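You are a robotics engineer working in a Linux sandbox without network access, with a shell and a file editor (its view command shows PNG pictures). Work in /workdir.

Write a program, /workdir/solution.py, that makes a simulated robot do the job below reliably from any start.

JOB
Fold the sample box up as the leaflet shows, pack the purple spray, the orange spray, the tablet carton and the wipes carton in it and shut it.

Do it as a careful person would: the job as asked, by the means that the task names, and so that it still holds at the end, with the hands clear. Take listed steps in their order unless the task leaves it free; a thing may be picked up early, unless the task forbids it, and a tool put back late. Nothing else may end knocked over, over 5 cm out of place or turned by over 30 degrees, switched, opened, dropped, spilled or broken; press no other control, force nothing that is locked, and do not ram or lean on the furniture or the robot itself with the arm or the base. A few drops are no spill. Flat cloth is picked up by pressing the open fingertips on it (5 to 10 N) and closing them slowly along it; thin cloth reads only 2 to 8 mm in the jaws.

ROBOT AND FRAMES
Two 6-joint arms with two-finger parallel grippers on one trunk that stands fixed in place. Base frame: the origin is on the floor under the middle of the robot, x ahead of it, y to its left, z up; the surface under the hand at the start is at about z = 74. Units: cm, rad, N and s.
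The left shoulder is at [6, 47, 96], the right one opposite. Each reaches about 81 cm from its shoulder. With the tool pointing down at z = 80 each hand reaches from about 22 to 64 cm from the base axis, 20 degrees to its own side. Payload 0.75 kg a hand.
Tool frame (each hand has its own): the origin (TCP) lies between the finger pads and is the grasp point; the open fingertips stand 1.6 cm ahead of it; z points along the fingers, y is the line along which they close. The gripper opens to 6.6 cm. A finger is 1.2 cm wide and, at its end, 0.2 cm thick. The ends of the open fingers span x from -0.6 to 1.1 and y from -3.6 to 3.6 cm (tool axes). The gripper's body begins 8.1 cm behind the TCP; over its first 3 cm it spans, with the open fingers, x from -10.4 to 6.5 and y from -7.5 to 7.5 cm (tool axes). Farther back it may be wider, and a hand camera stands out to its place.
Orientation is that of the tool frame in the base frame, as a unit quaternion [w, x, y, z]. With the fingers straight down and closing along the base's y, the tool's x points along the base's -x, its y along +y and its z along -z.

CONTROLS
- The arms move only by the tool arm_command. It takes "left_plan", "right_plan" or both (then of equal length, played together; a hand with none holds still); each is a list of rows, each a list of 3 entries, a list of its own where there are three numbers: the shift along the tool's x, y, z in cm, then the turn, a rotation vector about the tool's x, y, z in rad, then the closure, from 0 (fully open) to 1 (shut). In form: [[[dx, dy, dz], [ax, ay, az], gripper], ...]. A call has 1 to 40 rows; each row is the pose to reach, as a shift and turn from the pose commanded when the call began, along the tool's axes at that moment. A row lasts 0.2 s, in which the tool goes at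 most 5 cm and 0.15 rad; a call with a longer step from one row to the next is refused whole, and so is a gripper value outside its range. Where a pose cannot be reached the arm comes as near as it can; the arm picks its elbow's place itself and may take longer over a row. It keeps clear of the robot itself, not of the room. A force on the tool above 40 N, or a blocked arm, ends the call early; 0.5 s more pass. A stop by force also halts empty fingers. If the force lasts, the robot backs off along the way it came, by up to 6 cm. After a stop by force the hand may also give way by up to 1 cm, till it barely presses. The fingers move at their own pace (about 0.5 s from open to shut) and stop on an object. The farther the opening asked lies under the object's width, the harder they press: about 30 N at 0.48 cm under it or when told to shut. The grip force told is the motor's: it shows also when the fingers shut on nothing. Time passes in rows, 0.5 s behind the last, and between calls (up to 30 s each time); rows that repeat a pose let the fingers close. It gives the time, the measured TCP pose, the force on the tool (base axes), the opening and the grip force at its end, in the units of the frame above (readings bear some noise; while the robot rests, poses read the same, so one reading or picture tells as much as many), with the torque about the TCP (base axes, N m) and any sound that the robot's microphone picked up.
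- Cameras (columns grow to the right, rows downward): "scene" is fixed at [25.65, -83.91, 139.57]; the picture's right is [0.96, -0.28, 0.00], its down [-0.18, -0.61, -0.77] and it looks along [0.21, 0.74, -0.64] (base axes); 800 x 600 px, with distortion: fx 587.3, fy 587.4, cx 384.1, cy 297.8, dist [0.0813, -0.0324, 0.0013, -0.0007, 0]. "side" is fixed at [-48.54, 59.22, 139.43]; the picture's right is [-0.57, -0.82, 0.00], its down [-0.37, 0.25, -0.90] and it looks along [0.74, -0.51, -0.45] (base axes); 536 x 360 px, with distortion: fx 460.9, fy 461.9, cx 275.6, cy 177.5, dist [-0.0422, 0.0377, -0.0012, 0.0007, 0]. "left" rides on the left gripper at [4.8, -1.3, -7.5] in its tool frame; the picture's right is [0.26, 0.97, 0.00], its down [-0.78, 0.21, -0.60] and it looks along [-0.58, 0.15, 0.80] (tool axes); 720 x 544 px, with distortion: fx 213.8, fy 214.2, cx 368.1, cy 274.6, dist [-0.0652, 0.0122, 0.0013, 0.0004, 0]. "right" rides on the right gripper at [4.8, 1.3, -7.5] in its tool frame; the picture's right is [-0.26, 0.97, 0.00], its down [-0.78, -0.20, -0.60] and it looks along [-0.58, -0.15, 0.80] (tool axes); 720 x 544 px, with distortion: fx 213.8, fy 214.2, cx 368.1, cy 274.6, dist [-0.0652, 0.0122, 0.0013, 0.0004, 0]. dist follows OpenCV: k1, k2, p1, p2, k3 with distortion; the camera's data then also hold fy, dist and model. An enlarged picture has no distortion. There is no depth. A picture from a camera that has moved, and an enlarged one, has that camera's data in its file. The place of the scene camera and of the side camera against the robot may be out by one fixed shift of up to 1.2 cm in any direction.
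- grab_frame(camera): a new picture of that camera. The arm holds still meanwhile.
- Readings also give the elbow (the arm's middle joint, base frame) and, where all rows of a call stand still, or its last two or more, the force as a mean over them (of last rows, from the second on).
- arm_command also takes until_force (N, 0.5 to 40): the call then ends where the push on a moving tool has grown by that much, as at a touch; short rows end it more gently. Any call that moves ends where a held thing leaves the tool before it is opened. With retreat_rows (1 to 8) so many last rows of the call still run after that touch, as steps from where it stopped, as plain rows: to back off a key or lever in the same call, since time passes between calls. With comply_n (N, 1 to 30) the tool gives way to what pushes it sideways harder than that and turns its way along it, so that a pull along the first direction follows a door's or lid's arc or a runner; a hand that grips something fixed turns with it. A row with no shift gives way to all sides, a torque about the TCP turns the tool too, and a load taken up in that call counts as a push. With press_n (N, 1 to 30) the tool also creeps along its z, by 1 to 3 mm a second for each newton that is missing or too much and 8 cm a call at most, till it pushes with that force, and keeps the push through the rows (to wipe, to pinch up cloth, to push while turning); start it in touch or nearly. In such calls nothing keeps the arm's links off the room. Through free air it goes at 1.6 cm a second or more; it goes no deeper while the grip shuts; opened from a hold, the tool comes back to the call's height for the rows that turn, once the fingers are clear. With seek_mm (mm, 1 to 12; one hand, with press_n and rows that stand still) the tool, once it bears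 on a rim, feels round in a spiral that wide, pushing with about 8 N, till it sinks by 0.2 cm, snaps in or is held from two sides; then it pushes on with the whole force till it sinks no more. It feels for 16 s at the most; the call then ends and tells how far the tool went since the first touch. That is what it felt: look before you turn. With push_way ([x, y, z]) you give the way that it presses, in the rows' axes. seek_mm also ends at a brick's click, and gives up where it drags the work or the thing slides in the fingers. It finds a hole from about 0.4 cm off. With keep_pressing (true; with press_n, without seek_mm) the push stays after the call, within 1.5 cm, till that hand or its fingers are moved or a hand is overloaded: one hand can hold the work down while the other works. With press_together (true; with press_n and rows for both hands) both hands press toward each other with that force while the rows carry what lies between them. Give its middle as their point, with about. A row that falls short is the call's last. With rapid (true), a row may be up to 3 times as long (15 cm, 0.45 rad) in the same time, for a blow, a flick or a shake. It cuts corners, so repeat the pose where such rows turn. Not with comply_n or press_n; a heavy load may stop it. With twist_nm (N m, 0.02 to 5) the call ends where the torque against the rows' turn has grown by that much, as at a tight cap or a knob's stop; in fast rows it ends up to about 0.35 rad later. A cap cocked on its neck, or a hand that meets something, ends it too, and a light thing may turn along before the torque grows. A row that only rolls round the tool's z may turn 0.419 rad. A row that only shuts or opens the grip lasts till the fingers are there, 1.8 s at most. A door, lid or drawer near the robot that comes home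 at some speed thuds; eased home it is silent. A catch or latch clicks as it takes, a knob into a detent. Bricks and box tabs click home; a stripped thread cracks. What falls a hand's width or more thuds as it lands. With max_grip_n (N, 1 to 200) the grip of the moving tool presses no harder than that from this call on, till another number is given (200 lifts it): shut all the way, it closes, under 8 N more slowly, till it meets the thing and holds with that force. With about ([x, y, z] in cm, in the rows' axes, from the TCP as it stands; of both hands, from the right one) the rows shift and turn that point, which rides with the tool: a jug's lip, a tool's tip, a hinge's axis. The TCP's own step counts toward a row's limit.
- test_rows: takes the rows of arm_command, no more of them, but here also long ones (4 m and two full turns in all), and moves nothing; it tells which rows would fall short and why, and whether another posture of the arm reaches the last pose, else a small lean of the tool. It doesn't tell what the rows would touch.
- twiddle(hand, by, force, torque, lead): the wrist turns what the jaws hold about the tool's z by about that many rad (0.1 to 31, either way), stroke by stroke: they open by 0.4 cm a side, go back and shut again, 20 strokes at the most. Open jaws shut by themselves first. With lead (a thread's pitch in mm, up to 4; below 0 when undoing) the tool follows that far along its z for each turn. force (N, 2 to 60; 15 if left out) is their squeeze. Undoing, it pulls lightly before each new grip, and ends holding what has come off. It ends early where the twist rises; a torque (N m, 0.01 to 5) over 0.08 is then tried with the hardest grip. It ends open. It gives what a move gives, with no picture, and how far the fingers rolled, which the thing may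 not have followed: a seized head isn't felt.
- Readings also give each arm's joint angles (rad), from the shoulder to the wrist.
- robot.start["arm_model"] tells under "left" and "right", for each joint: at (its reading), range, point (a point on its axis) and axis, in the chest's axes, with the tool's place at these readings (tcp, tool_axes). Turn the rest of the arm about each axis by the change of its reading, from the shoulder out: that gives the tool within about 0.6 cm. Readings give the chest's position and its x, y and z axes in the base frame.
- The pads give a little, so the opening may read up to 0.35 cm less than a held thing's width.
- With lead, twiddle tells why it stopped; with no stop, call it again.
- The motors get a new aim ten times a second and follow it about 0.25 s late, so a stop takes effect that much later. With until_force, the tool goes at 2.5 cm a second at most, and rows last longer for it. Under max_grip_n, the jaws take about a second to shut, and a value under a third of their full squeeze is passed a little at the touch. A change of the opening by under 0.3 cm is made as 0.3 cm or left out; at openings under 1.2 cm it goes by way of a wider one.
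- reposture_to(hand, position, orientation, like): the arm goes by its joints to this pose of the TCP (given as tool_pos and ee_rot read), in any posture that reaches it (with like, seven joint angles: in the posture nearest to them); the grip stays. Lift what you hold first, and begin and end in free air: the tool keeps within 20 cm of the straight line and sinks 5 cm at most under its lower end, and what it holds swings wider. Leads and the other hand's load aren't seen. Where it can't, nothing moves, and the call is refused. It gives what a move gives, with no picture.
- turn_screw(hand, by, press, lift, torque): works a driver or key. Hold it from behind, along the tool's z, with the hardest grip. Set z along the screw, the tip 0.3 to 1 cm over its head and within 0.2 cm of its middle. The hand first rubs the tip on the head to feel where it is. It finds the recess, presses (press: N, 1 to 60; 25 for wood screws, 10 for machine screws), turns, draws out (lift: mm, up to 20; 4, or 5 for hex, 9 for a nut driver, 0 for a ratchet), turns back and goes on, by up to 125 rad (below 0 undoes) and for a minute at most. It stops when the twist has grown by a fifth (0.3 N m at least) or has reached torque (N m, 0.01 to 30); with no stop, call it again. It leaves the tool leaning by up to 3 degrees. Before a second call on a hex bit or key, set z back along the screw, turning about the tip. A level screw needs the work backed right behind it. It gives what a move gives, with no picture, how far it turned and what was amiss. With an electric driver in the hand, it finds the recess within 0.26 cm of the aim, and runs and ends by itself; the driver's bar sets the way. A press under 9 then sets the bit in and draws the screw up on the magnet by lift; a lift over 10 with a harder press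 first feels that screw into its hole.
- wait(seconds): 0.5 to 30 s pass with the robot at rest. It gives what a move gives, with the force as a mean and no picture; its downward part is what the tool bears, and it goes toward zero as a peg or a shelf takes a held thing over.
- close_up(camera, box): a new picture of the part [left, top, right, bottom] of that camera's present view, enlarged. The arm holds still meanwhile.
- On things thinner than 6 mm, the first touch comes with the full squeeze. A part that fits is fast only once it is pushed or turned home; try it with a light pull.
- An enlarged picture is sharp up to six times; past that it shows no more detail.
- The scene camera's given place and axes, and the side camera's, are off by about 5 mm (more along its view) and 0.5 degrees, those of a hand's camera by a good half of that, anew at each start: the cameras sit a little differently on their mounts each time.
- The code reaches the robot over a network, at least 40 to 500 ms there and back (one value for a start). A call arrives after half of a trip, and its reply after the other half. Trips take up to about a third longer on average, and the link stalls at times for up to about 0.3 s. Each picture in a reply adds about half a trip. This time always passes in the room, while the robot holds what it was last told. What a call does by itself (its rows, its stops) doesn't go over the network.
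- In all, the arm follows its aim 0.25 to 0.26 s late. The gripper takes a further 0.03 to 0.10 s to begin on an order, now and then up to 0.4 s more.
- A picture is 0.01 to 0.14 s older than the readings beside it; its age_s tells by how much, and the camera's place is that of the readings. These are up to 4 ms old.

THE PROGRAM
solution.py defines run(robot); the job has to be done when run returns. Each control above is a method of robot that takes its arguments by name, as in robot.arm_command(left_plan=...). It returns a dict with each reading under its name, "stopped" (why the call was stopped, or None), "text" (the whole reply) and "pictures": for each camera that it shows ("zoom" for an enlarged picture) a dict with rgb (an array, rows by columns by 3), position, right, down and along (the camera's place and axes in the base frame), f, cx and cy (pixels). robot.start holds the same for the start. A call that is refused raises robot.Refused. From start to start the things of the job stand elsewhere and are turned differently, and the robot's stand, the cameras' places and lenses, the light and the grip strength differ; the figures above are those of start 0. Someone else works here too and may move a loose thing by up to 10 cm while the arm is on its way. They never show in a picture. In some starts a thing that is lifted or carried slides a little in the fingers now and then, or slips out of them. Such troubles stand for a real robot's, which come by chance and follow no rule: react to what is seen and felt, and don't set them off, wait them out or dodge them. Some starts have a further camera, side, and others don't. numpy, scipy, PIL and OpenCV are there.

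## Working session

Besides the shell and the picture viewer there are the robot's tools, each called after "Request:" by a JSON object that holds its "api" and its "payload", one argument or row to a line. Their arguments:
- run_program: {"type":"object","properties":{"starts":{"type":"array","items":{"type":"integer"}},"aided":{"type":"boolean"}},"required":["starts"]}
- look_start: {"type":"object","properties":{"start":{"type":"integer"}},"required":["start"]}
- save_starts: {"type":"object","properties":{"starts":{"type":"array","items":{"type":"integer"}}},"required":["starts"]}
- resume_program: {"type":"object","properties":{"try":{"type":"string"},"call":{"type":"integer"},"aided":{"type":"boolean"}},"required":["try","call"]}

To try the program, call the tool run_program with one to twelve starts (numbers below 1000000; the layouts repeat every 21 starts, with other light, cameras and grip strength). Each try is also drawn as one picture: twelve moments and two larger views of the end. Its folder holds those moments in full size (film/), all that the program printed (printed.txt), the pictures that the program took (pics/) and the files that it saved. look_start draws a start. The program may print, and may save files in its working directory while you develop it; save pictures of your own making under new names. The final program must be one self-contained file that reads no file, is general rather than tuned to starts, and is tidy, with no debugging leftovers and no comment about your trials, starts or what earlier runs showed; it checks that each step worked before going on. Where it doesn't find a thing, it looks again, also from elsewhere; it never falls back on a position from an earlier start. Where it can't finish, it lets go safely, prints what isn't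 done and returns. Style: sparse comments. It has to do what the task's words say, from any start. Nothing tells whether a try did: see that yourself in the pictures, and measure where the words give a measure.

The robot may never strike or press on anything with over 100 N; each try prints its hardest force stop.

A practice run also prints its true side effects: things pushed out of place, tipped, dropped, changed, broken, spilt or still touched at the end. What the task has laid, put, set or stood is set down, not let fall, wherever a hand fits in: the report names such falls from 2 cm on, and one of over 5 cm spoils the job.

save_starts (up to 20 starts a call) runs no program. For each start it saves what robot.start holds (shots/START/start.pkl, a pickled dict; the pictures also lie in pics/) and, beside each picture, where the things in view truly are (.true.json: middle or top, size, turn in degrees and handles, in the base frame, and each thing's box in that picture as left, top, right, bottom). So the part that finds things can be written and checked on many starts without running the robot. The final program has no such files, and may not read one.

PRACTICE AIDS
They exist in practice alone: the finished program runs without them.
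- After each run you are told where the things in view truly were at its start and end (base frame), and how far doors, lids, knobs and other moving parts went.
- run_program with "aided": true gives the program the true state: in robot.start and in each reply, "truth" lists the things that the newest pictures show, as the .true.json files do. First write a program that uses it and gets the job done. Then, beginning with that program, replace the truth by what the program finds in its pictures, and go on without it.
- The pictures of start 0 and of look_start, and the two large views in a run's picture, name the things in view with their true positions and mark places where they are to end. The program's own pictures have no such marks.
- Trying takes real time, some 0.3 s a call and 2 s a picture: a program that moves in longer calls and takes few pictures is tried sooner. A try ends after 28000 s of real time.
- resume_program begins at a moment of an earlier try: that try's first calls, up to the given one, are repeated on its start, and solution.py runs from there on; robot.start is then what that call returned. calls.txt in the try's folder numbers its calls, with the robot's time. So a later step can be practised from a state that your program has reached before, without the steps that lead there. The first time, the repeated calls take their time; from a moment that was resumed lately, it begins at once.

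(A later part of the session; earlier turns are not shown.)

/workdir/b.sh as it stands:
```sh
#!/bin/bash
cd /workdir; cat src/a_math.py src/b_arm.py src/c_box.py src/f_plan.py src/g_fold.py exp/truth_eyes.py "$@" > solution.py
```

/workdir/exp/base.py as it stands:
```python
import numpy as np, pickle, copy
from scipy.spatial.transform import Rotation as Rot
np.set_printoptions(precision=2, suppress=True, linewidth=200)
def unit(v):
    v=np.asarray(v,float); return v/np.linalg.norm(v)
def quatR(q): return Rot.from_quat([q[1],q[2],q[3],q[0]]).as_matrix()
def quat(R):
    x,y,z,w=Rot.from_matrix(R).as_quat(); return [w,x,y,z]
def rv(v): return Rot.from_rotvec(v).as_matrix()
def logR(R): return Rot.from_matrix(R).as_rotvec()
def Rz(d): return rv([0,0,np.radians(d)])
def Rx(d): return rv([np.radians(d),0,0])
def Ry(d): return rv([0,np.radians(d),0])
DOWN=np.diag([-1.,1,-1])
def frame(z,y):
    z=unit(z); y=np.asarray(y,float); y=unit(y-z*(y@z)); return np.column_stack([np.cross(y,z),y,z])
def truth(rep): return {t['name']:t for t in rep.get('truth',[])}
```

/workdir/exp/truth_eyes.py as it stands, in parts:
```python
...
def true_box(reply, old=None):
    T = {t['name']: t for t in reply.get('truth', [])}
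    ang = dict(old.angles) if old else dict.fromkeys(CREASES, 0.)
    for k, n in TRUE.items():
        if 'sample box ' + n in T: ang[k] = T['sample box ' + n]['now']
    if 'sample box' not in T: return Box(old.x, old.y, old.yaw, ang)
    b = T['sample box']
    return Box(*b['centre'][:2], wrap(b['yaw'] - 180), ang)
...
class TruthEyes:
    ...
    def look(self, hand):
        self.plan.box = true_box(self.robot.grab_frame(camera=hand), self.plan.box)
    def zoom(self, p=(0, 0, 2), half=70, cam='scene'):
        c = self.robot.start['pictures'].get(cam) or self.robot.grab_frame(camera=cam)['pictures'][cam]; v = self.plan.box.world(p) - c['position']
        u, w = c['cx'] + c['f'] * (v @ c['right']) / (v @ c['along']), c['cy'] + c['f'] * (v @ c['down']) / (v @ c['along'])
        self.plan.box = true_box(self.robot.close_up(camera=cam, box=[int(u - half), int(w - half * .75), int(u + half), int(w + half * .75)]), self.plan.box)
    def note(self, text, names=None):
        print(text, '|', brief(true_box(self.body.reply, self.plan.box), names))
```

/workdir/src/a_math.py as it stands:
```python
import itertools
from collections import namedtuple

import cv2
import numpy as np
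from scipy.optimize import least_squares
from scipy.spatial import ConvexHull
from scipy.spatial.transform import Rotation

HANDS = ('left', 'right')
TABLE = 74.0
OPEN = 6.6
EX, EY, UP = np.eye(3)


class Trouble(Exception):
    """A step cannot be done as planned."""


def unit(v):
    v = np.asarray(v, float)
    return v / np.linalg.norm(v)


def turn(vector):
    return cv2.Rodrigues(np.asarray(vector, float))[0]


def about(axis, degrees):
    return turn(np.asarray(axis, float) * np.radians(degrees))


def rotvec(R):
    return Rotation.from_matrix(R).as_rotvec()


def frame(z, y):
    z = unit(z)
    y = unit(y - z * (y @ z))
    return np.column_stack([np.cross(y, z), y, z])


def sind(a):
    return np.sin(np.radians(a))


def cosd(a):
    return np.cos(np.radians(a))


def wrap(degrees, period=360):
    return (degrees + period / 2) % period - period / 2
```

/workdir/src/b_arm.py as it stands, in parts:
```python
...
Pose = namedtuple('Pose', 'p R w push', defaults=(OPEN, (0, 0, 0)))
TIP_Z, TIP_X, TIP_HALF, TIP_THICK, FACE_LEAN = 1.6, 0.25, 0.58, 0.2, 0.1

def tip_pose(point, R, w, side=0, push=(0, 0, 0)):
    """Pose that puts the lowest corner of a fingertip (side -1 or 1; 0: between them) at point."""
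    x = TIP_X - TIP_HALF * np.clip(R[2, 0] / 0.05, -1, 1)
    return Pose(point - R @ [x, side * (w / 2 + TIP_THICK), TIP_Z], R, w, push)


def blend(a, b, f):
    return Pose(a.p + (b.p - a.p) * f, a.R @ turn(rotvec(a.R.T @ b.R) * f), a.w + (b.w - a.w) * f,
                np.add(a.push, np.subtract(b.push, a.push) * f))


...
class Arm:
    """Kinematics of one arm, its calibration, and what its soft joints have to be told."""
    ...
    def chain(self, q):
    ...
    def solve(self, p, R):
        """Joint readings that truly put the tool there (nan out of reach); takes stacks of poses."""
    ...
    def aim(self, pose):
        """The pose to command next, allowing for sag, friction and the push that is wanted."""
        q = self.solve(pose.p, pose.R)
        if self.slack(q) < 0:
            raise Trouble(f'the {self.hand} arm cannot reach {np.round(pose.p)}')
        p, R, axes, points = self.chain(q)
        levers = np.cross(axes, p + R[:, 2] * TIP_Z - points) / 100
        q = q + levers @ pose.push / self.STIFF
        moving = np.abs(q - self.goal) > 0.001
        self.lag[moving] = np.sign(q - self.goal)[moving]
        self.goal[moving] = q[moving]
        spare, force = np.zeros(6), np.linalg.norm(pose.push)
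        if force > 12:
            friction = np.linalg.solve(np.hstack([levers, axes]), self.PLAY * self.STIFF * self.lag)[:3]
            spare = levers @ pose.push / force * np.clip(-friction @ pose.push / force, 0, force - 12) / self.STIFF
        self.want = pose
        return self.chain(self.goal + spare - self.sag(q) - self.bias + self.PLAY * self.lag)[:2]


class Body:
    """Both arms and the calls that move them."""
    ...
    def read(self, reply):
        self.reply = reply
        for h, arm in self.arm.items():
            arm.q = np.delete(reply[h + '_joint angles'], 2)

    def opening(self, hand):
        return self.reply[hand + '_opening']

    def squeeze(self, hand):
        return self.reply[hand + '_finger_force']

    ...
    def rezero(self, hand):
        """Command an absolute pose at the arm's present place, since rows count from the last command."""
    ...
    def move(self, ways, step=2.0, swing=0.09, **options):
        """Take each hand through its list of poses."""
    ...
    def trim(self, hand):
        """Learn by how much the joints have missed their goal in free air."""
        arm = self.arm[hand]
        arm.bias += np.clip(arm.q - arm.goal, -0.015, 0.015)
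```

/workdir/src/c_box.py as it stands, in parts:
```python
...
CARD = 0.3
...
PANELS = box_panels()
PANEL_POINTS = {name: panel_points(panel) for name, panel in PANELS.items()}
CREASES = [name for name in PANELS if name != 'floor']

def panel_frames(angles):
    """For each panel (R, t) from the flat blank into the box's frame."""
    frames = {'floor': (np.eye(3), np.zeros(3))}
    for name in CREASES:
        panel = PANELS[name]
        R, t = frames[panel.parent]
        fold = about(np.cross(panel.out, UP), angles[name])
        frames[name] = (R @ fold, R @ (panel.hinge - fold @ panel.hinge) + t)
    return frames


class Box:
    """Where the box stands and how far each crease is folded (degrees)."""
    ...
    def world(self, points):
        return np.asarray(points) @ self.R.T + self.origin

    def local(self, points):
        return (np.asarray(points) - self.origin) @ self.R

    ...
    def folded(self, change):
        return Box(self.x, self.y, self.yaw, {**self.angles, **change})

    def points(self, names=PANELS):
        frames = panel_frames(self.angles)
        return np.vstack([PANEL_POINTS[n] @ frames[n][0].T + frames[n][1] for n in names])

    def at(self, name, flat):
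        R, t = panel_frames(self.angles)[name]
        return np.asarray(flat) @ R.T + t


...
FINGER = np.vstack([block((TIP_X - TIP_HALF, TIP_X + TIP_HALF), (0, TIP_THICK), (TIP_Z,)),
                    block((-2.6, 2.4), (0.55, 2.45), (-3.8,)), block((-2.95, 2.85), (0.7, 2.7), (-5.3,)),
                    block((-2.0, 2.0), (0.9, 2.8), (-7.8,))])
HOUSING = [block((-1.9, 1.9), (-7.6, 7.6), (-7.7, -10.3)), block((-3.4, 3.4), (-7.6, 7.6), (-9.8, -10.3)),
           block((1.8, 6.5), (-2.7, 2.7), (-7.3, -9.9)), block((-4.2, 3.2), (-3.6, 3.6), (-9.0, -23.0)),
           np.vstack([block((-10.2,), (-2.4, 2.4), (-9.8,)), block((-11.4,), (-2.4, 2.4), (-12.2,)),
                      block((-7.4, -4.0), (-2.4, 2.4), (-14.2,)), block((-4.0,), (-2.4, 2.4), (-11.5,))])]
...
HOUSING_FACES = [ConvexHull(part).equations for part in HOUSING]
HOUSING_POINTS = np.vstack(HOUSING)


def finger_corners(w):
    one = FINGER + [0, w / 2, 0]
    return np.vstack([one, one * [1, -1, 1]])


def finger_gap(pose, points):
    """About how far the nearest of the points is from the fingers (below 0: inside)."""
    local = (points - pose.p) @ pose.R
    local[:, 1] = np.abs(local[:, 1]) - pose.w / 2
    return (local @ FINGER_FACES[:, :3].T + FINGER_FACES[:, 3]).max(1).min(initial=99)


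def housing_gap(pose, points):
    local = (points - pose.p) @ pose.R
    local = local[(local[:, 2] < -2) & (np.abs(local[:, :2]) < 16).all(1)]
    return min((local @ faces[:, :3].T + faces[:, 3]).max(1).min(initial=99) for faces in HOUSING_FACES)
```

```bash
cd /workdir
python3 - <<'EOF'
p='/workdir/src/b_arm.py'; s=open(p).read()
old=s[s.index("        spare, force = np.zeros(6)"):s.index("        self.want = pose\n")]
new='''        spare, force = np.zeros(6), np.linalg.norm(pose.push)
        if force > 1:
            way = np.divide(pose.push, force)
            friction = np.linalg.solve(np.hstack([levers, axes]), self.PLAY * self.STIFF * self.lag)[:3]
            along = friction @ way
            room = np.sqrt(max(MOST_READING ** 2 - friction @ friction + along ** 2, 0)) - along - force
            spare = levers @ way * max(min(np.clip(-along, 0, max(force - 12, 0)), room), -force / 2) / self.STIFF
'''
s=s.replace(old,new).replace("TIP_Z, TIP_X,","MOST_READING = 32.0\nTIP_Z, TIP_X,")
open(p,'w').write(s)

p='/workdir/src/c_box.py'; s=open(p).read()
s+='''
'''
s=s.replace("HOUSING_POINTS = np.vstack(HOUSING)\n","""HOUSING_POINTS = np.vstack(HOUSING)
HOUSING_CLOUD = np.unique([(a + b) / 2 for part in HOUSING for a in part for b in part], axis=0)
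""")
s=s.rstrip()+'''


def hands_gap(a, b):
    """About how far two hands are from each other."""
    gaps = []
    for one, other in ((a, b), (b, a)):
        points = np.vstack([finger_corners(one.w), HOUSING_CLOUD]) @ one.R.T + one.p
        gaps += [housing_gap(other, points), finger_gap(other, points)]
    return min(gaps)


'''
open(p,'w').write(s)
EOF
cat > src/f_plan.py <<'EOF'
# ---------------------------------------------------------------- choosing and reaching a way to work

Option = namedtuple('Option', 'cost poses folds touches pin args', defaults=([], None, None))
Choice = namedtuple('Choice', 'hand option hold shift')
PLATFORM_X, PLATFORM_TOP = 16.5, 86.5
LEANS = (0, 12, -12, 24, -24, 34, -34, 42, -42)
DOWN = frame(-UP, EY)


def other(hand):
    return HANDS[hand == 'left']


def attitudes(leans):
    """(lean, orientation) of a hand that points down, leaning and spun every way."""
    return [(lean, about([cosd(heading), sind(heading), 0], lean) @ about(UP, spin) @ DOWN) for lean in leans
            for heading in range(0, 360 if lean else 1, 45) for spin in range(0, 360, 45)]


def hand_corners(pose):
    return np.vstack([finger_corners(pose.w), HOUSING_POINTS]) @ pose.R.T + pose.p


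def shifted(pose, by):
    return pose._replace(p=pose.p + by, push=(0, 0, 0))


def lifted(pose, height):
    """The pose raised till no part of the hand is lower than height."""
    return shifted(pose, UP * max(0.0, height - hand_corners(pose)[:, 2].min()))


def standing(point, R, w=0.0):
    """The pose whose fingertips just stand on point."""
    pose = Pose(point - R @ [TIP_X, 0, TIP_Z], R, w)
    return shifted(pose, UP * (point[2] - (finger_corners(w) @ R[2]).min() - pose.p[2]))


class Planner:
    """Picks the hands, their leans and, if need be, a better place for the box; takes the hands there."""

    def __init__(self, body):
        self.body = body
        self.box = self.home = None
        self.things = np.zeros((0, 3))

    def clear_height(self):
        return max(self.box.top(), 4.0) + 2.5

    def hover(self, pose):
        return lifted(pose, self.clear_height())

    def clears_box(self, option):
        others = [n for n in PANELS if n not in option.touches]
        steps = list(zip(option.poses, option.folds))
        for pose, folds in (steps[0], steps[-1]):
            steps += [(blend(pose, self.hover(pose), f), folds) for f in (0.25, 0.5, 0.75)]
        for pose, folds in steps:
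            box = self.box.folded(folds)
            raised = box.points(others)
            if ((HOUSING_POINTS @ pose.R[2]).min() + pose.p[2] < 1.3 or housing_gap(pose, box.points()) < 0.8
                    or finger_gap(pose, raised[raised[:, 2] > 0.5]) < 0.3):
                return False
        return True

    def clears_room(self, poses):
        for pose in poses:
            corners = hand_corners(pose)
            beyond = self.home.local(corners)
            if ((corners[:, 0] < PLATFORM_X) & (corners[:, 2] < PLATFORM_TOP)).any():
                return False
            if (beyond[:, 0] > 16.0 + 0.4 * beyond[:, 2]).any():
                return False
            if len(self.things) and min(housing_gap(pose, self.things), finger_gap(pose, self.things)) < 0.5:
                return False
        return True

    def strain(self, hand, poses, shifts):
        """For each shift of the poses, how near the arm comes to its limits (inf: beyond them)."""
        arm = self.body.arm[hand]
        p = np.array([a.p for a in poses]) + shifts[:, None]
        q = arm.solve(p, np.broadcast_to([a.R for a in poses], p.shape + (3,)))
        slack = arm.slack(q).min(1)
        smooth = (np.abs(np.diff(q, axis=1)) < 2.0).all((1, 2))
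        span = (Arm.UPPER + Arm.FORE) * np.cos((q[..., 2] - Arm.CRANK) / 2)
        span = np.maximum(span[:, 1:-1].max(1), span.max(1) - 1.5)
        cost = (np.maximum(0.25 - slack, 0) * 6) ** 2 + (np.maximum(span - 50, 0) / 4) ** 2
        return np.where((slack > 0.06) & smooth & (span < 57), cost, np.inf)

    def places(self):
        """Shifts of the box that keep it on ground that it has covered or toward the robot."""
        points = self.box.world(self.box.points()[::3])
        shifts = [np.zeros(3)]
        for x, y in itertools.product(range(-8, 9), range(-10, 11, 2)):
            shift = self.home.R @ [x, y, 0]
            there = self.home.local(points + shift)
            centre = self.box.origin + shift
            if (np.hypot(x, y) > 1.5 and there[:, 0].max() < 15.0 and -33.5 < there[:, 1].min()
                    and there[:, 1].max() < 18.6 and centre[0] > self.home.x - 8 and centre[0] > 33):
                if not len(self.things) or np.linalg.norm(
                        (points + shift)[:, None, :2] - self.things[::4, :2], axis=2).min() > 1.2:
                    shifts.append(shift)
        return np.array(shifts)

    def ranked(self, hand, options, shifts, toll):
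        """(cost for each shift, option, its poses in the room) of the options in reach, the cheapest first."""
        table_edge = self.home.world(PANELS['floor'].outline)[:, 0].min()
        found = []
        for option in options:
            placed = self.box.poses([self.hover(option.poses[0]), *option.poses, self.hover(option.poses[-1])])
            cost = option.cost + toll + self.strain(hand, placed, shifts)
            if option.pin is not None:
                cost[self.box.world(option.pin)[0] + shifts[:, 0] < table_edge] = np.inf
            if np.isfinite(cost.min()):
                found.append((cost, option, placed))
        return sorted(found, key=lambda entry: entry[0].min())

    def usable(self, ranked, most):
        return list(itertools.islice((entry for entry in ranked if self.clears_box(entry[1])), most))

    def choose(self, options, hands=HANDS, holds=(), may_shift=True):
        """The best way to do one of the options, with the other hand at one of the holds if any are given."""
        shifts = self.places() if may_shift else np.zeros((1, 3))
        toll = np.where(shifts.any(1), 1.5 + 0.15 * np.linalg.norm(shifts, axis=1), 0)
        pairs = []
        for hand in hands:
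            work = self.usable(self.ranked(hand, options, shifts, toll), 60 if holds else 20)
            rest = self.usable(self.ranked(other(hand), holds, shifts, 0), 90) if holds and work else [(0, None, [])]
            pairs += [(a[0] + b[0], hand, a, b) for a in work for b in rest]
        best, choice = np.inf, None
        for cost, hand, (_, option, placed), (_, hold, held) in sorted(pairs, key=lambda pair: pair[0].min()):
            if cost.min() >= best:
                break
            if hold and any(hands_gap(a, b) < 2.5 for b in held[:2] for a in placed):
                continue
            for k in np.argsort(cost)[:12]:
                if cost[k] < best and self.clears_room([shifted(a, shifts[k]) for a in placed + held]):
                    best, choice = cost[k], Choice(hand, option, hold, shifts[k])
        if not choice:
            raise Trouble('no hand can get there')
        return choice

    def go(self, hand, poses, **options):
        """Move through poses that are given in the box's frame."""
        self.body.move({hand: self.box.poses(poses)}, **options)

    def route(self, hand, goal):
        """A way to a pose in free air, by the joints and over the box."""
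        arm = self.body.arm[hand]
        height = TABLE + (self.clear_height() if self.box else 15.0) - 0.3
        start = lifted(self.body.pose(hand), height)
        a, b = arm.solve(start.p, start.R), arm.solve(goal.p, goal.R)
        if min(arm.slack(a), arm.slack(b)) < 0:
            raise Trouble(f'the {hand} arm cannot get over the box')
        steps = np.linspace(0, 1, int(np.abs(b - a).max() / 0.12) + 2)[1:-1]
        return [start] + [lifted(Pose(*arm.place(a + (b - a) * f), start.w + (goal.w - start.w) * f), height)
                          for f in steps] + [goal]

    def travel(self, hand, goal):
        self.body.rezero(hand)
        self.body.move({hand: self.route(hand, goal)}, step=4.0, swing=0.13)

    def park(self, hand):
        goal = Pose(np.array([27.0, 36.0 * self.body.arm[hand].side, 98.0]), DOWN)
        if np.linalg.norm(self.body.pose(hand).p - goal.p) > 3:
            self.travel(hand, goal)

    def come_over(self, hand, pose):
        """Bring the hand over a pose that is given in the box's frame; the other one makes way if need be."""
        goal = self.box.poses([self.hover(pose)])[0]
        there = self.body.pose(other(hand))
        if min(hands_gap(a, there) for a in self.route(hand, goal)) < 2.0:
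            self.park(other(hand))
        self.travel(hand, goal)


EOF
python3 - <<'EOF'
p='/workdir/src/c_box.py'; s=open(p).read()
s=s.replace('''    def points(self, names=PANELS):
        frames = panel_frames(self.angles)
        return np.vstack([PANEL_POINTS[n] @ frames[n][0].T + frames[n][1] for n in names])

    def at(self, name, flat):
        R, t = panel_frames(self.angles)[name]
        return np.asarray(flat) @ R.T + t
''','''    @functools.cached_property
    def frames(self):
        return panel_frames(tuple(self.angles[name] for name in CREASES))

    def at(self, name, flat):
        R, t = self.frames[name]
        return np.asarray(flat) @ R.T + t

    def points(self, names=PANELS):
        return np.vstack([self.at(name, PANEL_POINTS[name]) for name in names])

    @functools.cached_property
    def top(self):
        return self.points()[:, 2].max()
''').replace('''def panel_frames(angles):''','''@functools.lru_cache(256)
def panel_frames(angles):''').replace('''    for name in CREASES:
        panel = PANELS[name]
        R, t = frames[panel.parent]
        fold = about(np.cross(panel.out, UP), angles[name])''','''    for name, angle in zip(CREASES, angles):
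        panel = PANELS[name]
        R, t = frames[panel.parent]
        fold = about(np.cross(panel.out, UP), angle)''')
open(p,'w').write(s)
p='/workdir/src/a_math.py'; s=open(p).read()
s=s.replace("import itertools","import functools\nimport itertools"); open(p,'w').write(s)
EOF
sed -i 's/self.box.top()/self.box.top/' src/f_plan.py
cat > src/g_fold.py <<'EOF'
# ---------------------------------------------------------------- folding

PIN_FORCE, HOLD_FORCE, FOLD_GRIP, MOST_TILT = 21.0, 16.0, 14.5, 46.0
YIELD, SET = 15.0, 0.62
FRONT_CHAIN = ['front', 'rim', 'inner']


def rest_of(bent):
    """Where a crease comes to rest after it has been bent that far."""
    return SET * max(bent - YIELD, 0)


class Section:
    """A cut across a chain of parallel creases: s runs outward from the first one, h up from the table."""

    def __init__(self, chain, along, lean, side):
        self.chain, self.along, self.lean, self.side = chain, along, lean, side
        panel = PANELS[chain[0]]
        self.out = panel.out
        self.axis = np.cross(self.out, UP)
        self.foot = panel.hinge * [1, 1, 0] + self.axis * along
        last = PANEL_POINTS[chain[-1]] - self.foot
        self.lengths = np.diff([(PANELS[name].hinge - self.foot) @ self.out for name in chain]
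                               + [(last[np.abs(last @ self.axis) < 0.8] @ self.out).max()])

    def faces(self, angles):
        """Points (panel, face, place along it, s and h) on the outer and the inner face of each panel."""
        a = np.cumsum([angles[name] for name in self.chain])
        ways, normals = np.column_stack([cosd(a), sind(a)]), np.column_stack([-sind(a), cosd(a)])
        spans = ways * self.lengths[:, None]
        middles = (np.cumsum(spans, 0) - spans + [0, CARD / 2])[:, None] + np.linspace(0, 1, 49)[:, None] * spans[:, None]
        return np.stack([middles + normals[:, None] * face for face in (-CARD / 2, CARD / 2)], 1)

    def place(self, tip, tilt, w, force=0.0):
        """The pose with the inner fingertip at tip."""
        R = about(self.axis, tilt) @ about(self.out, self.lean) @ frame(-UP, self.out * self.side)
        return tip_pose(self.foot + self.out * tip[0] + UP * tip[1], R, w, -self.side, -UP * force)

    @staticmethod
    def reach(points, tip, tilt):
        """How far points are from the inner fingertip along the jaws and up the finger."""
        s, h = (np.reshape(points, (-1, 2)) - tip).T
        return s * cosd(tilt) + h * sind(tilt), h * cosd(tilt) - s * sind(tilt)

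    def width(self, points, tip, tilt):
        """The opening at which the outer finger touches."""
        across, up = self.reach(points, tip, tilt)
        return (across - TIP_THICK - FACE_LEAN * np.maximum(up, 0))[up > -0.05].max(initial=0)


class Stroke(Section):
    """One finger pins the panel beside a crease; the other takes the flap's edge and the hand rolls over the pin."""
    LEVEL = -np.degrees(CARD / 6.0)

    def __init__(self, box, chain, along, lean, side, goal):
        super().__init__(chain, along, lean, side)
        self.start = {name: box.angles[name] for name in chain}
        faces = self.faces(self.start)
        self.flat = faces[-1, 0, -1, 1] < 1.5
        self.pin = np.array([max(self.width(faces, [0, CARD], self.LEVEL) + 0.45 - OPEN, -4.6), CARD])
        self.course = self.plan_course(max(goal - sum(self.start.values()), 2.0))
        self.bent = sum(self.start.values()) + self.course[-1][0]
        self.gained = len(chain) * rest_of(self.bent / len(chain)) - sum(self.start.values())

    def folds(self, gain):
        return {name: angle + max(gain, 0) / len(self.chain) for name, angle in self.start.items()}

    def pose(self, tilt, w, force=0.0, height=0.0):
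        return self.place(self.pin + [0, height], tilt, w, force)

    def plan_course(self, rise):
        """(fold gained, tilt, opening) as the edge sticks to the finger, as far as the hand may tilt."""
        depth = self.reach(self.faces(self.start)[-1, 0, -1], self.pin, self.LEVEL)[1][0]
        course, tilt = [], self.LEVEL
        for gain in np.linspace(0, rise, int(rise / 2.5) + 2):
            faces = self.faces(self.folds(gain))
            span = faces[-1, 0, -1] - self.pin
            sticking = np.degrees(np.arctan2(span[1], span[0]) - np.arcsin(min(depth / np.hypot(*span), 1)))
            steep = sum(self.start.values()) + gain
            tilt = max(tilt, sticking if steep < 80 else 0, min(steep - 78, tilt + 3) if gain else tilt)
            if tilt > MOST_TILT and steep - MOST_TILT < 60:
                break
            tilt = min(tilt, MOST_TILT)
            across, up = self.reach(faces[-1], self.pin, tilt)
            touch = faces[-1].reshape(-1, 2)[np.argmax(np.where(up > -0.05, across - FACE_LEAN * up, -9))]
            if gain and (np.hypot(*touch) < 2.4 or (across + FACE_LEAN * up)[up > 0].min(initial=9) < 0.5):
                break
            course.append((gain, tilt, self.width(faces, self.pin, tilt)))
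        return course

    def option(self, cost):
        keys = [self.course[len(self.course) // 2], self.course[-1]]
        first = self.pose(self.LEVEL, OPEN)
        last = self.pose(*keys[1][1:], height=1.0) if self.flat else first
        poses = [first] + [self.pose(tilt, w) for _, tilt, w in keys] + [last]
        gains = [0] + [k[0] for k in keys] + [self.gained]
        return Option(cost, poses, [self.folds(g) for g in gains], self.chain, self.foot + self.out * self.pin[0], self)


class RollOver(Section):
    """One finger takes the inner wall up, over the ears and down; the other follows behind the front wall."""

    def __init__(self, box, along, lean, side, tilt):
        super().__init__(FRONT_CHAIN, along, lean, side)
        self.tilt = tilt
        front, top = box.angles['front'], box.angles['rim'] + box.angles['inner']
        keys = np.array([(front, top, tilt, 1.5), (max(front, 45), max(top, 90), tilt, 1.0), (78, 98, tilt, 0.3),
                         (91, 100, -15, 0), (91, 122, 0, 0), (91, 150, 7, 0), (91, 180, 7, 0)])
        self.poses, self.states = [], []
        for f in np.linspace(0, len(keys) - 1, 37):
            front, top, tilt, gap = [np.interp(f, range(len(keys)), column) for column in keys.T]
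            state = {'front': front, 'rim': top / 2, 'inner': top / 2}
            faces = self.faces(state)
            tip = faces[-1, 0, 38] + [sind(front + top), 0] * np.array(TIP_THICK * (front + top > 180))
            self.poses.append(self.place(tip, tilt, np.clip(self.width(faces, tip, tilt) + gap, 0, OPEN)))
            self.states.append(state)
        self.poses.insert(0, shifted(self.poses[0], self.out * 1.6))
        self.states.insert(0, self.states[0])

    def option(self, cost):
        keys = [0, 7, 13, 19, 25, 37]
        return Option(cost, [self.poses[k] for k in keys], [self.states[k] for k in keys],
                      FRONT_CHAIN + ['fore ear+', 'fore ear-'], None, self)


def ear_pose(box, ear, angle, R, gap=0.0):
    """The pose in which the shut fingers touch an ear from outside when it stands at that angle."""
    panel, there = PANELS[ear], box.folded({ear: angle})
    point = there.at(ear, [np.sign(panel.hinge[0]) * 12.55, panel.hinge[1] + panel.out[1] * 4.2, 0])
    outward = -there.frames[ear][0][:, 2]
    pose = standing(point, R)
    tip = finger_corners(0)[finger_corners(0)[:, 2] > 0] @ R.T + pose.p
    upper = finger_corners(0)[finger_corners(0)[:, 2] == FINGER[4, 2]] @ R.T + pose.p
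    part = 1.5 / np.maximum(upper[:, 2] - tip[:, 2], 1.5)
    shape = np.vstack([tip, tip + (upper - tip) * part[:, None]])
    return shifted(pose, outward * (gap - ((shape - point) @ outward).min()))


class Folder:
    def __init__(self, planner, eyes):
        self.plan, self.eyes, self.body = planner, eyes, planner.body

    def prepare(self, make_options, hands=HANDS, make_holds=list):
        """Choose how to work, move the box if that helps, come over the place and look once more."""
        for _ in range(4):
            choice = self.plan.choose(make_options(), hands, make_holds())
            if choice.shift.any():
                self.drag(choice.shift)
                continue
            before = self.plan.box
            if choice.hold:
                self.plan.come_over(other(choice.hand), choice.hold.poses[0])
            else:
                self.plan.park(other(choice.hand))
            self.plan.come_over(choice.hand, choice.option.poses[0])
            if choice.hold:
                self.plan.come_over(other(choice.hand), choice.hold.poses[0])
            self.eyes.look(choice.hand)
            if np.linalg.norm(self.plan.box.origin - before.origin) < 1.0:
                return choice
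        raise Trouble('the box does not stay where it is put')

    def come_down(self, hand, pose, stop=0.8):
        self.plan.go(hand, [self.plan.hover(pose), shifted(pose, UP * stop)])
        self.body.trim(hand)

    def holds(self, spots, folds=({},)):
        """Ways to press on the floor with shut fingers."""
        return [Option((lean / 40) ** 2 + 0.2 * rank, [standing(np.array([*spot, CARD]), R)] * len(folds), folds,
                       pin=np.array([*spot, 0.0]))
                for rank, spot in enumerate(spots) for lean, R in attitudes((0, 18, 32, 44))]

    def hold_down(self, choice, force=HOLD_FORCE):
        hand, pose = other(choice.hand), choice.hold.poses[0]
        self.come_down(hand, pose)
        self.plan.go(hand, [pose, pose._replace(push=-UP * force)], step=0.5)

    def let_up(self, hand):
        pose = self.body.arm[hand].want
        self.body.move({hand: [shifted(pose, UP * 0.6), lifted(pose, TABLE + self.plan.clear_height())]})

    def drag(self, shift):
        by = shift @ self.plan.box.R
        options = []
        for spin, lean in itertools.product(range(0, 360, 45), LEANS):
            pose = standing(UP * CARD, about(UP, spin) @ about(EY, lean) @ DOWN, 5.0)
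            if self.plan.clears_box(Option(0, [pose], [{}])):
                options.append(Option((lean / 30) ** 2, [pose, shifted(pose, by)], [{}]))
        hand, option, *_ = self.plan.choose(options, may_shift=False)
        start, end = option.poses
        self.plan.park(other(hand))
        self.plan.come_over(hand, start)
        self.eyes.look(hand)
        self.come_down(hand, start)
        press = -UP * 10
        self.plan.go(hand, [start, start._replace(push=press), end._replace(push=press)], step=1.0)
        self.let_up(hand)
        self.plan.box = Box(*(self.plan.box.origin + shift)[:2], self.plan.box.yaw, self.plan.box.angles)
        self.eyes.look(hand)

    def stroke(self, chain, spots, goal, grip=FOLD_GRIP):
        """Roll a flap toward the angle goal, as far as one stroke goes."""
        def options():
            strokes = [(rank, Stroke(self.plan.box, chain, along, lean, side, goal))
                       for rank, along in enumerate(spots) for lean in LEANS for side in (1, -1)]
            return [s.option(0.1 * rank + (s.lean / 30) ** 2) for rank, s in strokes]

        hand, option, *_ = self.prepare(options)
        stroke = Stroke(self.plan.box, chain, option.args.along, option.args.lean, option.args.side, goal)
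        level, course, go = stroke.LEVEL, stroke.course, self.plan.go
        self.come_down(hand, stroke.pose(level, OPEN))
        go(hand, [stroke.pose(level, OPEN), stroke.pose(level, OPEN, PIN_FORCE)], step=0.5)
        pressed = [stroke.pose(tilt, w, PIN_FORCE) for _, tilt, w in course]
        log = ''
        if stroke.flat:
            tight = course[-1][2] - 1.0
            go(hand, [pressed[0]._replace(w=tight)], max_grip_n=8)
            tilts = np.array([tilt for _, tilt, _ in course])
            for low, high, force in ((-9, 2, 8), (2, 16, grip - 1.5), (16, 28, grip - 4.5), (28, 99, grip - 7.5)):
                part = [a._replace(w=tight) for a, tilt in zip(pressed, tilts) if low < tilt <= high]
                if part:
                    go(hand, part, max_grip_n=force)
                    log += f' {self.eyes.angle(chain):.0f}/{self.body.opening(hand)}/{self.body.squeeze(hand):.0f}N'
            w = self.body.opening(hand)
            self.body.arm[hand].want = self.body.arm[hand].want._replace(w=w)
            back = [stroke.pose(tilts[-1], min(w + more, OPEN), 12) for more in (0.3, 0.6, 0.9)]
        else:
            go(hand, [a._replace(w=a.w - 0.2) for a in pressed], max_grip_n=25)
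            log += f' {self.eyes.angle(chain):.0f}/{self.body.opening(hand)}({course[-1][2]:.2f})/{self.body.squeeze(hand):.0f}N'
            back = [a._replace(push=-UP * 12) for a, c in zip(pressed, course) if c[0] > stroke.gained - 20][::-1]
            back.append(stroke.pose(level, min(back[-1].w + 0.6, OPEN), 12))
        go(hand, back)
        self.let_up(hand)
        self.plan.box = self.plan.box.folded(stroke.folds(stroke.gained))
        self.eyes.look(hand)
        self.eyes.note(f'{hand} lean {stroke.lean} plan {stroke.bent:.0f}{log}', chain)
        return stroke.bent

    def crease(self, chain, low, high, bend):
        """Bend again and again till the creases rest between low and high degrees in all."""
        wanted = (low + high) / 2
        goal = wanted / SET + YIELD * len(chain)
        for _ in range(6):
            if sum(self.plan.box.angles[name] for name in chain) >= low:
                return
            if bend(min(goal, 178)) > min(goal, 178) - 3:
                goal += (wanted - sum(self.plan.box.angles[name] for name in chain)) / SET
        raise Trouble(f'the {chain[0]} does not stay up')

    def raise_flap(self, chain, spots, low, high):
        self.crease(chain, low, high, lambda goal: self.stroke(chain, spots, goal))

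    def sweep_ear(self, ear, goal):
        """One hand holds the floor down; the other's shut fingers take the ear round."""
        def sweep(R, count):
            box = self.plan.box
            angles = np.linspace(box.angles[ear], goal, count)
            return [ear_pose(box, ear, angles[0], R, 0.9)] + [ear_pose(box, ear, a, R) for a in angles[1:]], angles

        def options():
            found = []
            for lean, R in attitudes((0, 18, 32)):
                poses, angles = sweep(R, 4)
                found.append(Option((lean / 30) ** 2, poses, [{ear: a} for a in angles], [ear], None, R))
            return found

        end = PANELS[ear].out[1]
        spots = [(0, -end * 4), (-np.sign(PANELS[ear].hinge[0]) * 4, -end * 3), (0, -end * 7), (0, 0)]
        choice = self.prepare(options, HANDS, lambda: self.holds(spots))
        self.hold_down(choice)
        poses, angles = sweep(choice.option.args, 16)
        self.come_down(choice.hand, poses[0])
        self.plan.go(choice.hand, poses, step=1.0)
        bent = self.eyes.angle([ear]), self.eyes.angle([PANELS[ear].parent])
        self.plan.go(choice.hand, [a for a, angle in zip(poses, angles) if angle > rest_of(goal) - 25][::-1], step=1.5)
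        self.let_up(choice.hand)
        self.let_up(other(choice.hand))
        self.plan.box = self.plan.box.folded({ear: rest_of(goal)})
        self.eyes.look(choice.hand)
        self.eyes.note(f'{choice.hand} ear plan {goal:.0f} bent {bent}', [ear, PANELS[ear].parent])
        return goal

    def fold_ear(self, ear):
        self.crease([ear], 76, 102, lambda goal: self.sweep_ear(ear, goal))

    def roll_over(self):
        def options():
            return [RollOver(self.plan.box, 0, lean, side, tilt).option((lean / 30) ** 2 + (tilt + 30) / 20)
                    for lean in LEANS for side in (1, -1) for tilt in (-30, -20)]

        choice = self.prepare(options, HANDS, lambda: self.holds([(0, -3), (0, -5.5), (4, -3), (-4, -3)]))
        hand, chosen = choice.hand, choice.option.args
        roll = RollOver(self.plan.box, 0, chosen.lean, chosen.side, chosen.tilt)
        self.hold_down(choice, PIN_FORCE)
        self.come_down(hand, roll.poses[0])
        for a, b in ((0, 8), (8, 14), (14, 20), (20, 26), (26, 32), (32, 38)):
            self.plan.go(hand, roll.poses[a:b], step=1.0, max_grip_n=30)
            self.eyes.note(f'  {b} op {self.body.opening(hand)} N {self.body.squeeze(hand)} {self.body.reply.get("sound", "")}', FRONT_CHAIN + ['side+', 'side-', 'fore ear+', 'fore ear-'])
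        end = roll.poses[-1]
        self.plan.go(hand, [end._replace(w=0.3)] * 3)
        self.eyes.note(f'  pinch op {self.body.opening(hand)} N {self.body.squeeze(hand)} {self.body.reply["text"][-200:]}', FRONT_CHAIN)
        self.plan.go(hand, [end._replace(w=2.2)] * 2)
        self.let_up(hand)
        self.let_up(other(hand))
        self.eyes.look(hand)


EOF
cat >> exp/truth_eyes.py <<'EOF'
    def angle(self, names):
        b = true_box(self.body.reply, self.plan.box); return round(sum(b.angles[n] for n in names))
EOF
cat > exp/m1.py <<'EOF'
def run(robot):
    body = Body(robot); plan = Planner(body); eyes = TruthEyes(plan); f = Folder(plan, eyes)
    for m in '+-':
        f.raise_flap(['side' + m], (0, 3, -3, 5.5, -5.5), 81, 90)
    f.raise_flap(['rim', 'inner'], (0, 1.5, -1.5), 60, 90)
    for ear in ('fore ear+', 'fore ear-', 'rear ear+', 'rear ear-'):
        f.fold_ear(ear)
    eyes.zoom()
    f.roll_over()
    eyes.zoom()
EOF
./b.sh exp/m1.py && time python3 mock.py 9 | cut -c1-150| tail -32
```

```text
right lean 0 plan 62 0/4.443208251438784/0N 0/4.443208251438784/0N 0/4.443208251438784/0N 0/4.443208251438784/0N | (38.3,-8.9,-4) side+=29
right lean 0 plan 128 29/1.700491514436231(1.90)/0N | (38.3,-8.9,-4) side+=70
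right lean 0 plan 153 70/1.819761186032985(2.02)/0N | (38.3,-8.9,-4) side+=86
right lean -12 plan 62 0/4.443208251438784/0N 0/4.443208251438784/0N 0/4.443208251438784/0N 0/4.443208251438784/0N | (38.3,-8.9,-4) side-=29
right lean 0 plan 128 29/1.700491514436231(1.90)/0N | (38.3,-8.9,-4) side-=70
right lean -12 plan 153 70/1.819761186032985(2.02)/0N | (38.3,-8.9,-4) side-=86Traceback (most recent call last):
  File "/workdir/mock.py", line 36, in <module>
    runpy.run_path('/workdir/solution.py')['run'](m); print('mock ok',m.t,m.calls)
    ~~~~~~~~~~~~~~~~~~~~~~~~~~~~~~~~~~~~~~~~~~~~~^^^
  File "/workdir/solution.py", line 923, in run
    f.raise_flap(['rim', 'inner'], (0, 1.5, -1.5), 60, 90)
    ~~~~~~~~~~~~^^^^^^^^^^^^^^^^^^^^^^^^^^^^^^^^^^^^^^^^^^
  File "/workdir/solution.py", line 831, in raise_flap
    self.crease(chain, low, high, lambda goal: self.stroke(chain, spots, goal))
    ~~~~~~~~~~~^^^^^^^^^^^^^^^^^^^^^^^^^^^^^^^^^^^^^^^^^^^^^^^^^^^^^^^^^^^^^^^^
  File "/workdir/solution.py", line 826, in crease
    if bend(min(goal, 178)) > min(goal, 178) - 3:
       ~~~~^^^^^^^^^^^^^^^^
  File "/workdir/solution.py", line 831, in <lambda>
    self.crease(chain, low, high, lambda goal: self.stroke(chain, spots, goal))
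                                               ~~~~~~~~~~~^^^^^^^^^^^^^^^^^^^^
  File "/workdir/solution.py", line 788, in stroke
    hand, option, *_ = self.prepare(options)
                       ~~~~~~~~~~~~^^^^^^^^^
  File "/workdir/solution.py", line 726, in prepare
    choice = self.plan.choose(make_options(), hands, make_holds())
  File "/workdir/solution.py", line 544, in choose
    raise Trouble('no hand can get there')
<run_path>.Trouble: no hand can get there

real	0m3.267s
user	0m3.256s
sys	0m0.087s
```

```bash
cd /workdir && python3 - <<'EOF'
p='/workdir/src/g_fold.py'; s=open(p).read()
a=s.index("class RollOver(Section):"); b=s.index("def ear_pose")
s=s[:a]+'''class FrontPush(Section):
    """One finger takes the inner wall by its edge; keys are (front fold, top fold, tilt, depth, gap, push).

    The other finger follows behind the front wall at the gap, or stays shut.
    """
    LIFT = [(0, 0, 0, 0, -9, 10), (2, 9, -3, 0, -9, 10), (6, 24, -10, 0, -9, 6), (14, 44, -18, 0.1, -9, 3),
            (28, 68, -24, 0.5, -9, 0)]
    ROLL = [(45, 90, -26, 1.3, 1.0, 0), (78, 98, -26, 1.1, 0.3, 0), (91, 100, -15, 1.0, 0, 0), (91, 122, 0, 1.0, 0, 0),
            (91, 150, 7, 1.0, 0, 0), (91, 180, 7, 1.0, 0, 0)]

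    def __init__(self, box, along, lean, side):
        super().__init__(FRONT_CHAIN, along, lean, side)
        front, top = box.angles['front'], box.angles['rim'] + box.angles['inner']
        height = self.faces(box.angles)[-1, 0, -1, 1]
        self.rolls = height > 2.2
        if self.rolls:
            keys = [(front, top, -26, 1.5, -9, 0), (max(front, 24), max(top, 66), -26, 1.5, -3, 0)] + self.ROLL
        else:
            keys = [(front, top, 0, height, -9, 10)] + [key for key in self.LIFT if key[0] + key[1] > front + top + 5]
        self.poses, self.states = [], []
        for f in np.linspace(0, len(keys) - 1, 5 * len(keys) - 4):
            front, top, tilt, depth, gap, push = [np.interp(f, range(len(keys)), column) for column in zip(*keys)]
            state = {'front': front, 'rim': top / 2, 'inner': top / 2}
            faces, steep = self.faces(state), max(front + top, 90)
            tip = faces[-1, 0, -1] - depth * np.array([cosd(steep), sind(steep)])
            tip += [(depth + CARD) * max(np.tan(np.radians(25 + tilt)), 0) * (steep == 90) - TIP_THICK * (steep > 180), 0]
            pose = self.place(tip, tilt, np.clip(self.width(faces, tip, tilt) + gap, 0, OPEN))
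            self.poses.append(pose._replace(push=-self.out * push))
            self.states.append(state)
        self.poses.insert(0, shifted(self.poses[0], self.out * 0.9))
        self.states.insert(0, self.states[0])

    def option(self, cost):
        keys = [0, *range(6, len(self.poses), 5)]
        return Option(cost, [self.poses[k] for k in keys], [self.states[k] for k in keys],
                      FRONT_CHAIN + ['fore ear+', 'fore ear-'], None, self)


'''+s[b:]
a=s.index("    def roll_over(self):")
s=s[:a]+'''    def push_front(self):
        def options():
            return [FrontPush(self.plan.box, 0, lean, side).option((lean / 30) ** 2) for lean in LEANS for side in (1, -1)]

        choice = self.prepare(options, HANDS, lambda: self.holds([(0, -3), (0, -5.5), (4, -3), (-4, -3)]))
        hand, chosen = choice.hand, choice.option.args
        push = FrontPush(self.plan.box, chosen.along, chosen.lean, chosen.side)
        self.hold_down(choice, PIN_FORCE)
        self.come_down(hand, push.poses[0])
        if not push.rolls:
            self.plan.go(hand, [push.poses[0], push.poses[0]._replace(push=-UP * 3), push.poses[1]._replace(
                push=push.poses[1].push - UP * 3)], step=0.3)
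        for a in range(2, len(push.poses), 5):
            self.plan.go(hand, push.poses[a:a + 5], step=1.0, max_grip_n=30)
            st = push.states[a:a + 5][-1]
            self.eyes.note(f'  {st["front"]:.0f},{st["rim"]:.0f} op {self.body.opening(hand)} N {self.body.squeeze(hand)} {self.body.reply.get("sound", "")}', FRONT_CHAIN + ['side+', 'side-', 'fore ear+', 'fore ear-'] * int(push.rolls))
        end = push.poses[-1]
        if push.rolls:
            self.plan.go(hand, [end._replace(w=0.3)] * 3)
            self.eyes.note(f'  pinch op {self.body.opening(hand)} N {self.body.squeeze(hand)} {list(self.body.reply)[-4:]}', FRONT_CHAIN)
            self.plan.go(hand, [end._replace(w=2.2)] * 2)
        else:
            self.plan.go(hand, [shifted(end, push.out * 6)])
        self.let_up(hand)
        self.let_up(other(hand))
        self.plan.box = self.plan.box.folded({k: 90 if push.rolls else rest_of(v) for k, v in push.states[-1].items()})
        self.eyes.look(hand)
        self.eyes.note(f'{hand} front', FRONT_CHAIN)


'''
open(p,'w').write(s)
EOF
cat > exp/m1.py <<'EOF'
def run(robot):
    body = Body(robot); plan = Planner(body); eyes = TruthEyes(plan); f = Folder(plan, eyes)
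    for m in '+-':
        f.raise_flap(['side' + m], (0, 3, -3, 5.5, -5.5), 81, 90)
    for ear in ('fore ear+', 'fore ear-', 'rear ear+', 'rear ear-'):
        f.fold_ear(ear)
    eyes.zoom()
    f.push_front()
    f.push_front()
    eyes.zoom()
EOF
./b.sh exp/m1.py && time python3 mock.py 9 2>&1 | cut -c1-150| tail -n +7
```

```text
left ear plan 159 bent (0, 86) | (33.3,-8.6,-4) side+=86 fore ear+=89
left ear plan 159 bent (0, 86) | (33.3,-8.6,-4) side-=86 fore ear-=89
right ear plan 159 bent (0, 86) | (33.3,-8.6,-4) side+=86 rear ear+=89
right ear plan 159 bent (0, 86) | (33.3,-8.6,-4) side-=86 rear ear-=89
  2,4 op 0.0 N 0  | (33.3,-8.6,-4) front=-0 rim=-0 inner=0
  6,12 op 0.0 N 0  | (33.3,-8.6,-4) front=-0 rim=-0 inner=0
  14,22 op 0.0 N 0  | (33.3,-8.6,-4) front=-0 rim=-0 inner=0
  28,34 op 0.0 N 0  | (33.3,-8.6,-4) front=-0 rim=-0 inner=0
left front | (33.3,-8.6,-4) front=8 rim=12 inner=12
  24,33 op 0.0 N 0  | (35.3,-8.7,-4) front=8 rim=12 inner=12 side+=86 side-=86 fore ear+=89 fore ear-=89
  45,45 op 0.9999999999999998 N 0  | (35.3,-8.7,-4) front=8 rim=12 inner=12 side+=86 side-=86 fore ear+=89 fore ear-=89
  78,49 op 4.341632700394015 N 0  | (35.3,-8.7,-4) front=8 rim=12 inner=12 side+=86 side-=86 fore ear+=89 fore ear-=89
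  91,50 op 4.391511824827451 N 0  | (35.3,-8.7,-4) front=8 rim=12 inner=12 side+=86 side-=86 fore ear+=89 fore ear-=89
  91,61 op 3.852752680140007 N 0  | (35.3,-8.7,-4) front=8 rim=12 inner=12 side+=86 side-=86 fore ear+=89 fore ear-=89
  91,75 op 2.7552654873566707 N 0  | (35.3,-8.7,-4) front=8 rim=12 inner=12 side+=86 side-=86 fore ear+=89 fore ear-=89
  91,90 op 1.0139431459561994 N 0  | (35.3,-8.7,-4) front=8 rim=12 inner=12 side+=86 side-=86 fore ear+=89 fore ear-=89
  pinch op 0.2999999999999997 N 0 ['right_force', 'right_ft_torque', 'right_opening', 'right_finger_force'] | (35.3,-8.7,-4) front=8 rim=12 inner=12
left front | (35.3,-8.7,-4) front=90 rim=90 inner=90
mock ok 447.4 162
real	0m11.527s
user	0m11.519s
sys	0m0.084s
```

Request:
{"api": "run_program", "payload": {
  "starts": [9],
  "aided": true
}}

```text
start 9: the program crashed; ended at 42 s after 44 calls; force stops 1, the hardest at 40 N; side effects: none; picture: runs/028_start9/film.png
truly, at the start (base frame, cm): sample box middle [38.3, -8.9, 74.1], turned 176.0 degrees; purple spray middle [27.6, 26.2, 76.1], turned -92.0 degrees; sample box inside top [38.3, -9.1, 74.3], turned 176.0 degrees; orange spray middle [27.4, 19.8, 76.1], turned -92.0 degrees; tablet carton middle [50.3, 14.1, 75.1], turned 4.0 degrees; wipes carton middle [51.7, 25.2, 75.0], turned 37.0 degrees; bottle rest middle [27.4, 23.0, 74.6], turned -92.0 degrees; sample box right side middle [26.3, -8.1, 74.1], turned to 0.0 degrees (shut 90.0, open 0.0); sample box right front ear middle [27.0, 2.6, 74.1], turned to -0.0 degrees (shut 90.0, open 0.0); sample box inner wall middle [39.4, 7.0, 74.1], turned to 0.0 degrees (shut 90.0, open 0.0); sample box right back ear middle [25.6, -18.6, 74.1], turned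 to 0.0 degrees (shut 90.0, open 0.0); sample box front wall middle [39.0, 1.6, 74.1], turned to -0.0 degrees (shut 90.0, open 0.0); sample box wall top middle [39.2, 4.4, 74.1], turned to -0.0 degrees (shut 90.0, open 0.0); sample box back wall middle [37.6, -19.5, 74.1], turned to -0.0 degrees (shut 90.0, open 0.0); sample box left side middle [50.3, -9.7, 74.1], turned to 0.0 degrees (shut 90.0, open 0.0); sample box right lid wing middle [25.9, -29.1, 74.1], turned to 0.0 degrees (shut 90.0, open 0.0)
truly, at the end (base frame, cm): sample box middle [37.7, -9.2, 74.1], turned 175.0 degrees; purple spray middle [27.6, 26.2, 76.1], turned -92.0 degrees; sample box inside top [37.7, -9.3, 74.3], turned 175.0 degrees; orange spray middle [27.4, 19.8, 76.1], turned -92.0 degrees; tablet carton middle [50.3, 14.1, 75.1], turned 4.0 degrees; wipes carton middle [51.7, 25.2, 75.0], turned 37.0 degrees; sample box left side middle [49.7, -10.2, 74.2], turned to 0.6 degrees (shut 90.0, open 0.0); sample box left back ear middle [48.9, -20.6, 74.2], turned to 0.0 degrees (shut 90.0, open 0.0); sample box back wall middle [36.8, -19.7, 74.2], turned to 0.0 degrees (shut 90.0, open 0.0); sample box left front ear middle [50.6, 0.6, 74.2], turned to -0.0 degrees (shut 90.0, open 0.0); sample box front wall middle [38.6, 1.4, 74.2], turned to 0.1 degrees (shut 90.0, open 0.0); sample box wall top middle [38.8, 4.1, 74.2], turned to -0.0 degrees (shut 90.0, open 0.0); sample box left lid wing middle [47.0, -30.9, 74.2], turned to 0.0 degrees (shut 90.0, open 0.0); sample box lid middle [36.0, -29.7, 74.2], turned to -0.0 degrees (shut 90.0, open 0.0); sample box inner wall middle [39.0, 6.8, 74.2], turned to -0.0 degrees (shut 90.0, open 0.0); sample box right side middle [25.7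, -8.2, 74.2], turned to 0.0 degrees (shut 90.0, open 0.0)
truly, parts that move: sample box right side turns from 90 (shut) to 0 (open) degrees: 0 at the start, 0 to 0 on the way, 0 at the end; sample box right front ear turns from 90 (shut) to 0 (open) degrees: -0 at the start, -0 to -0 on the way, -0 at the end; sample box inner wall turns from 90 (shut) to 0 (open) degrees: 0 at the start, 0 to 0 on the way, -0 at the end; sample box right back ear turns from 90 (shut) to 0 (open) degrees: 0 at the start, 0 to 0 on the way, 0 at the end; sample box front wall turns from 90 (shut) to 0 (open) degrees: -0 at the start, -0 to 0.1 on the way, 0.1 at the end; sample box wall top turns from 90 (shut) to 0 (open) degrees: -0 at the start, -0 to -0 on the way, -0 at the end; sample box back wall turns from 90 (shut) to 0 (open) degrees: -0 at the start, -0 to -0 on the way, 0 at the end; sample box left side turns from 90 (shut) to 0 (open) degrees: 0 at the start, 0 to 4.7 on the way, 0.6 at the end
right lean 0 plan 62 5/6.07/7N 0/4.33/0N 0/4.22/0N 0/4.22/0N | (38.0,-9.0,-5) side+=0
Traceback (most recent call last):
  File "solution.py", line 942, in run
    f.raise_flap(['side' + m], (0, 3, -3, 5.5, -5.5), 81, 90)
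    ~~~~~~~~~~~~^^^^^^^^^^^^^^^^^^^^^^^^^^^^^^^^^^^^^^^^^^^^^
  File "solution.py", line 843, in raise_flap
    self.crease(chain, low, high, lambda goal: self.stroke(chain, spots, goal))
    ~~~~~~~~~~~^^^^^^^^^^^^^^^^^^^^^^^^^^^^^^^^^^^^^^^^^^^^^^^^^^^^^^^^^^^^^^^^
  File "solution.py", line 838, in crease
    if bend(min(goal, 178)) > min(goal, 178) - 3:
       ~~~~^^^^^^^^^^^^^^^^
  File "solution.py", line 843, in <lambda>
    self.crease(chain, low, high, lambda goal: self.stroke(chain, spots, goal))
                                               ~~~~~~~~~~~^^^^^^^^^^^^^^^^^^^^
  File "solution.py", line 814, in stroke
    go(hand, part, max_grip_n=force)
    ~~^^^^^^^^^^^^^^^^^^^^^^^^^^^^^^
  File "solution.py", line 549, in go
    self.body.move({hand: self.box.poses(poses)}, **options)
    ~~~~~~~~~~~~~~^^^^^^^^^^^^^^^^^^^^^^^^^^^^^^^^^^^^^^^^^^
  File "solution.py", line 218, in move
    self.send({h: aims[h][i:i + 40] for h in ways}, options)
    ~~~~~~~~~^^^^^^^^^^^^^^^^^^^^^^^^^^^^^^^^^^^^^^^^^^^^^^^
  File "solution.py", line 238, in send
    raise Trouble(f"a move was stopped: {self.reply['stopped']}")
<run_path>.Trouble: a move was stopped: stopped in row 9 (right hand): the force on the tool passed its limit at 40 N (the readings are from after the stop); the commanded pose is now the measured one
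```

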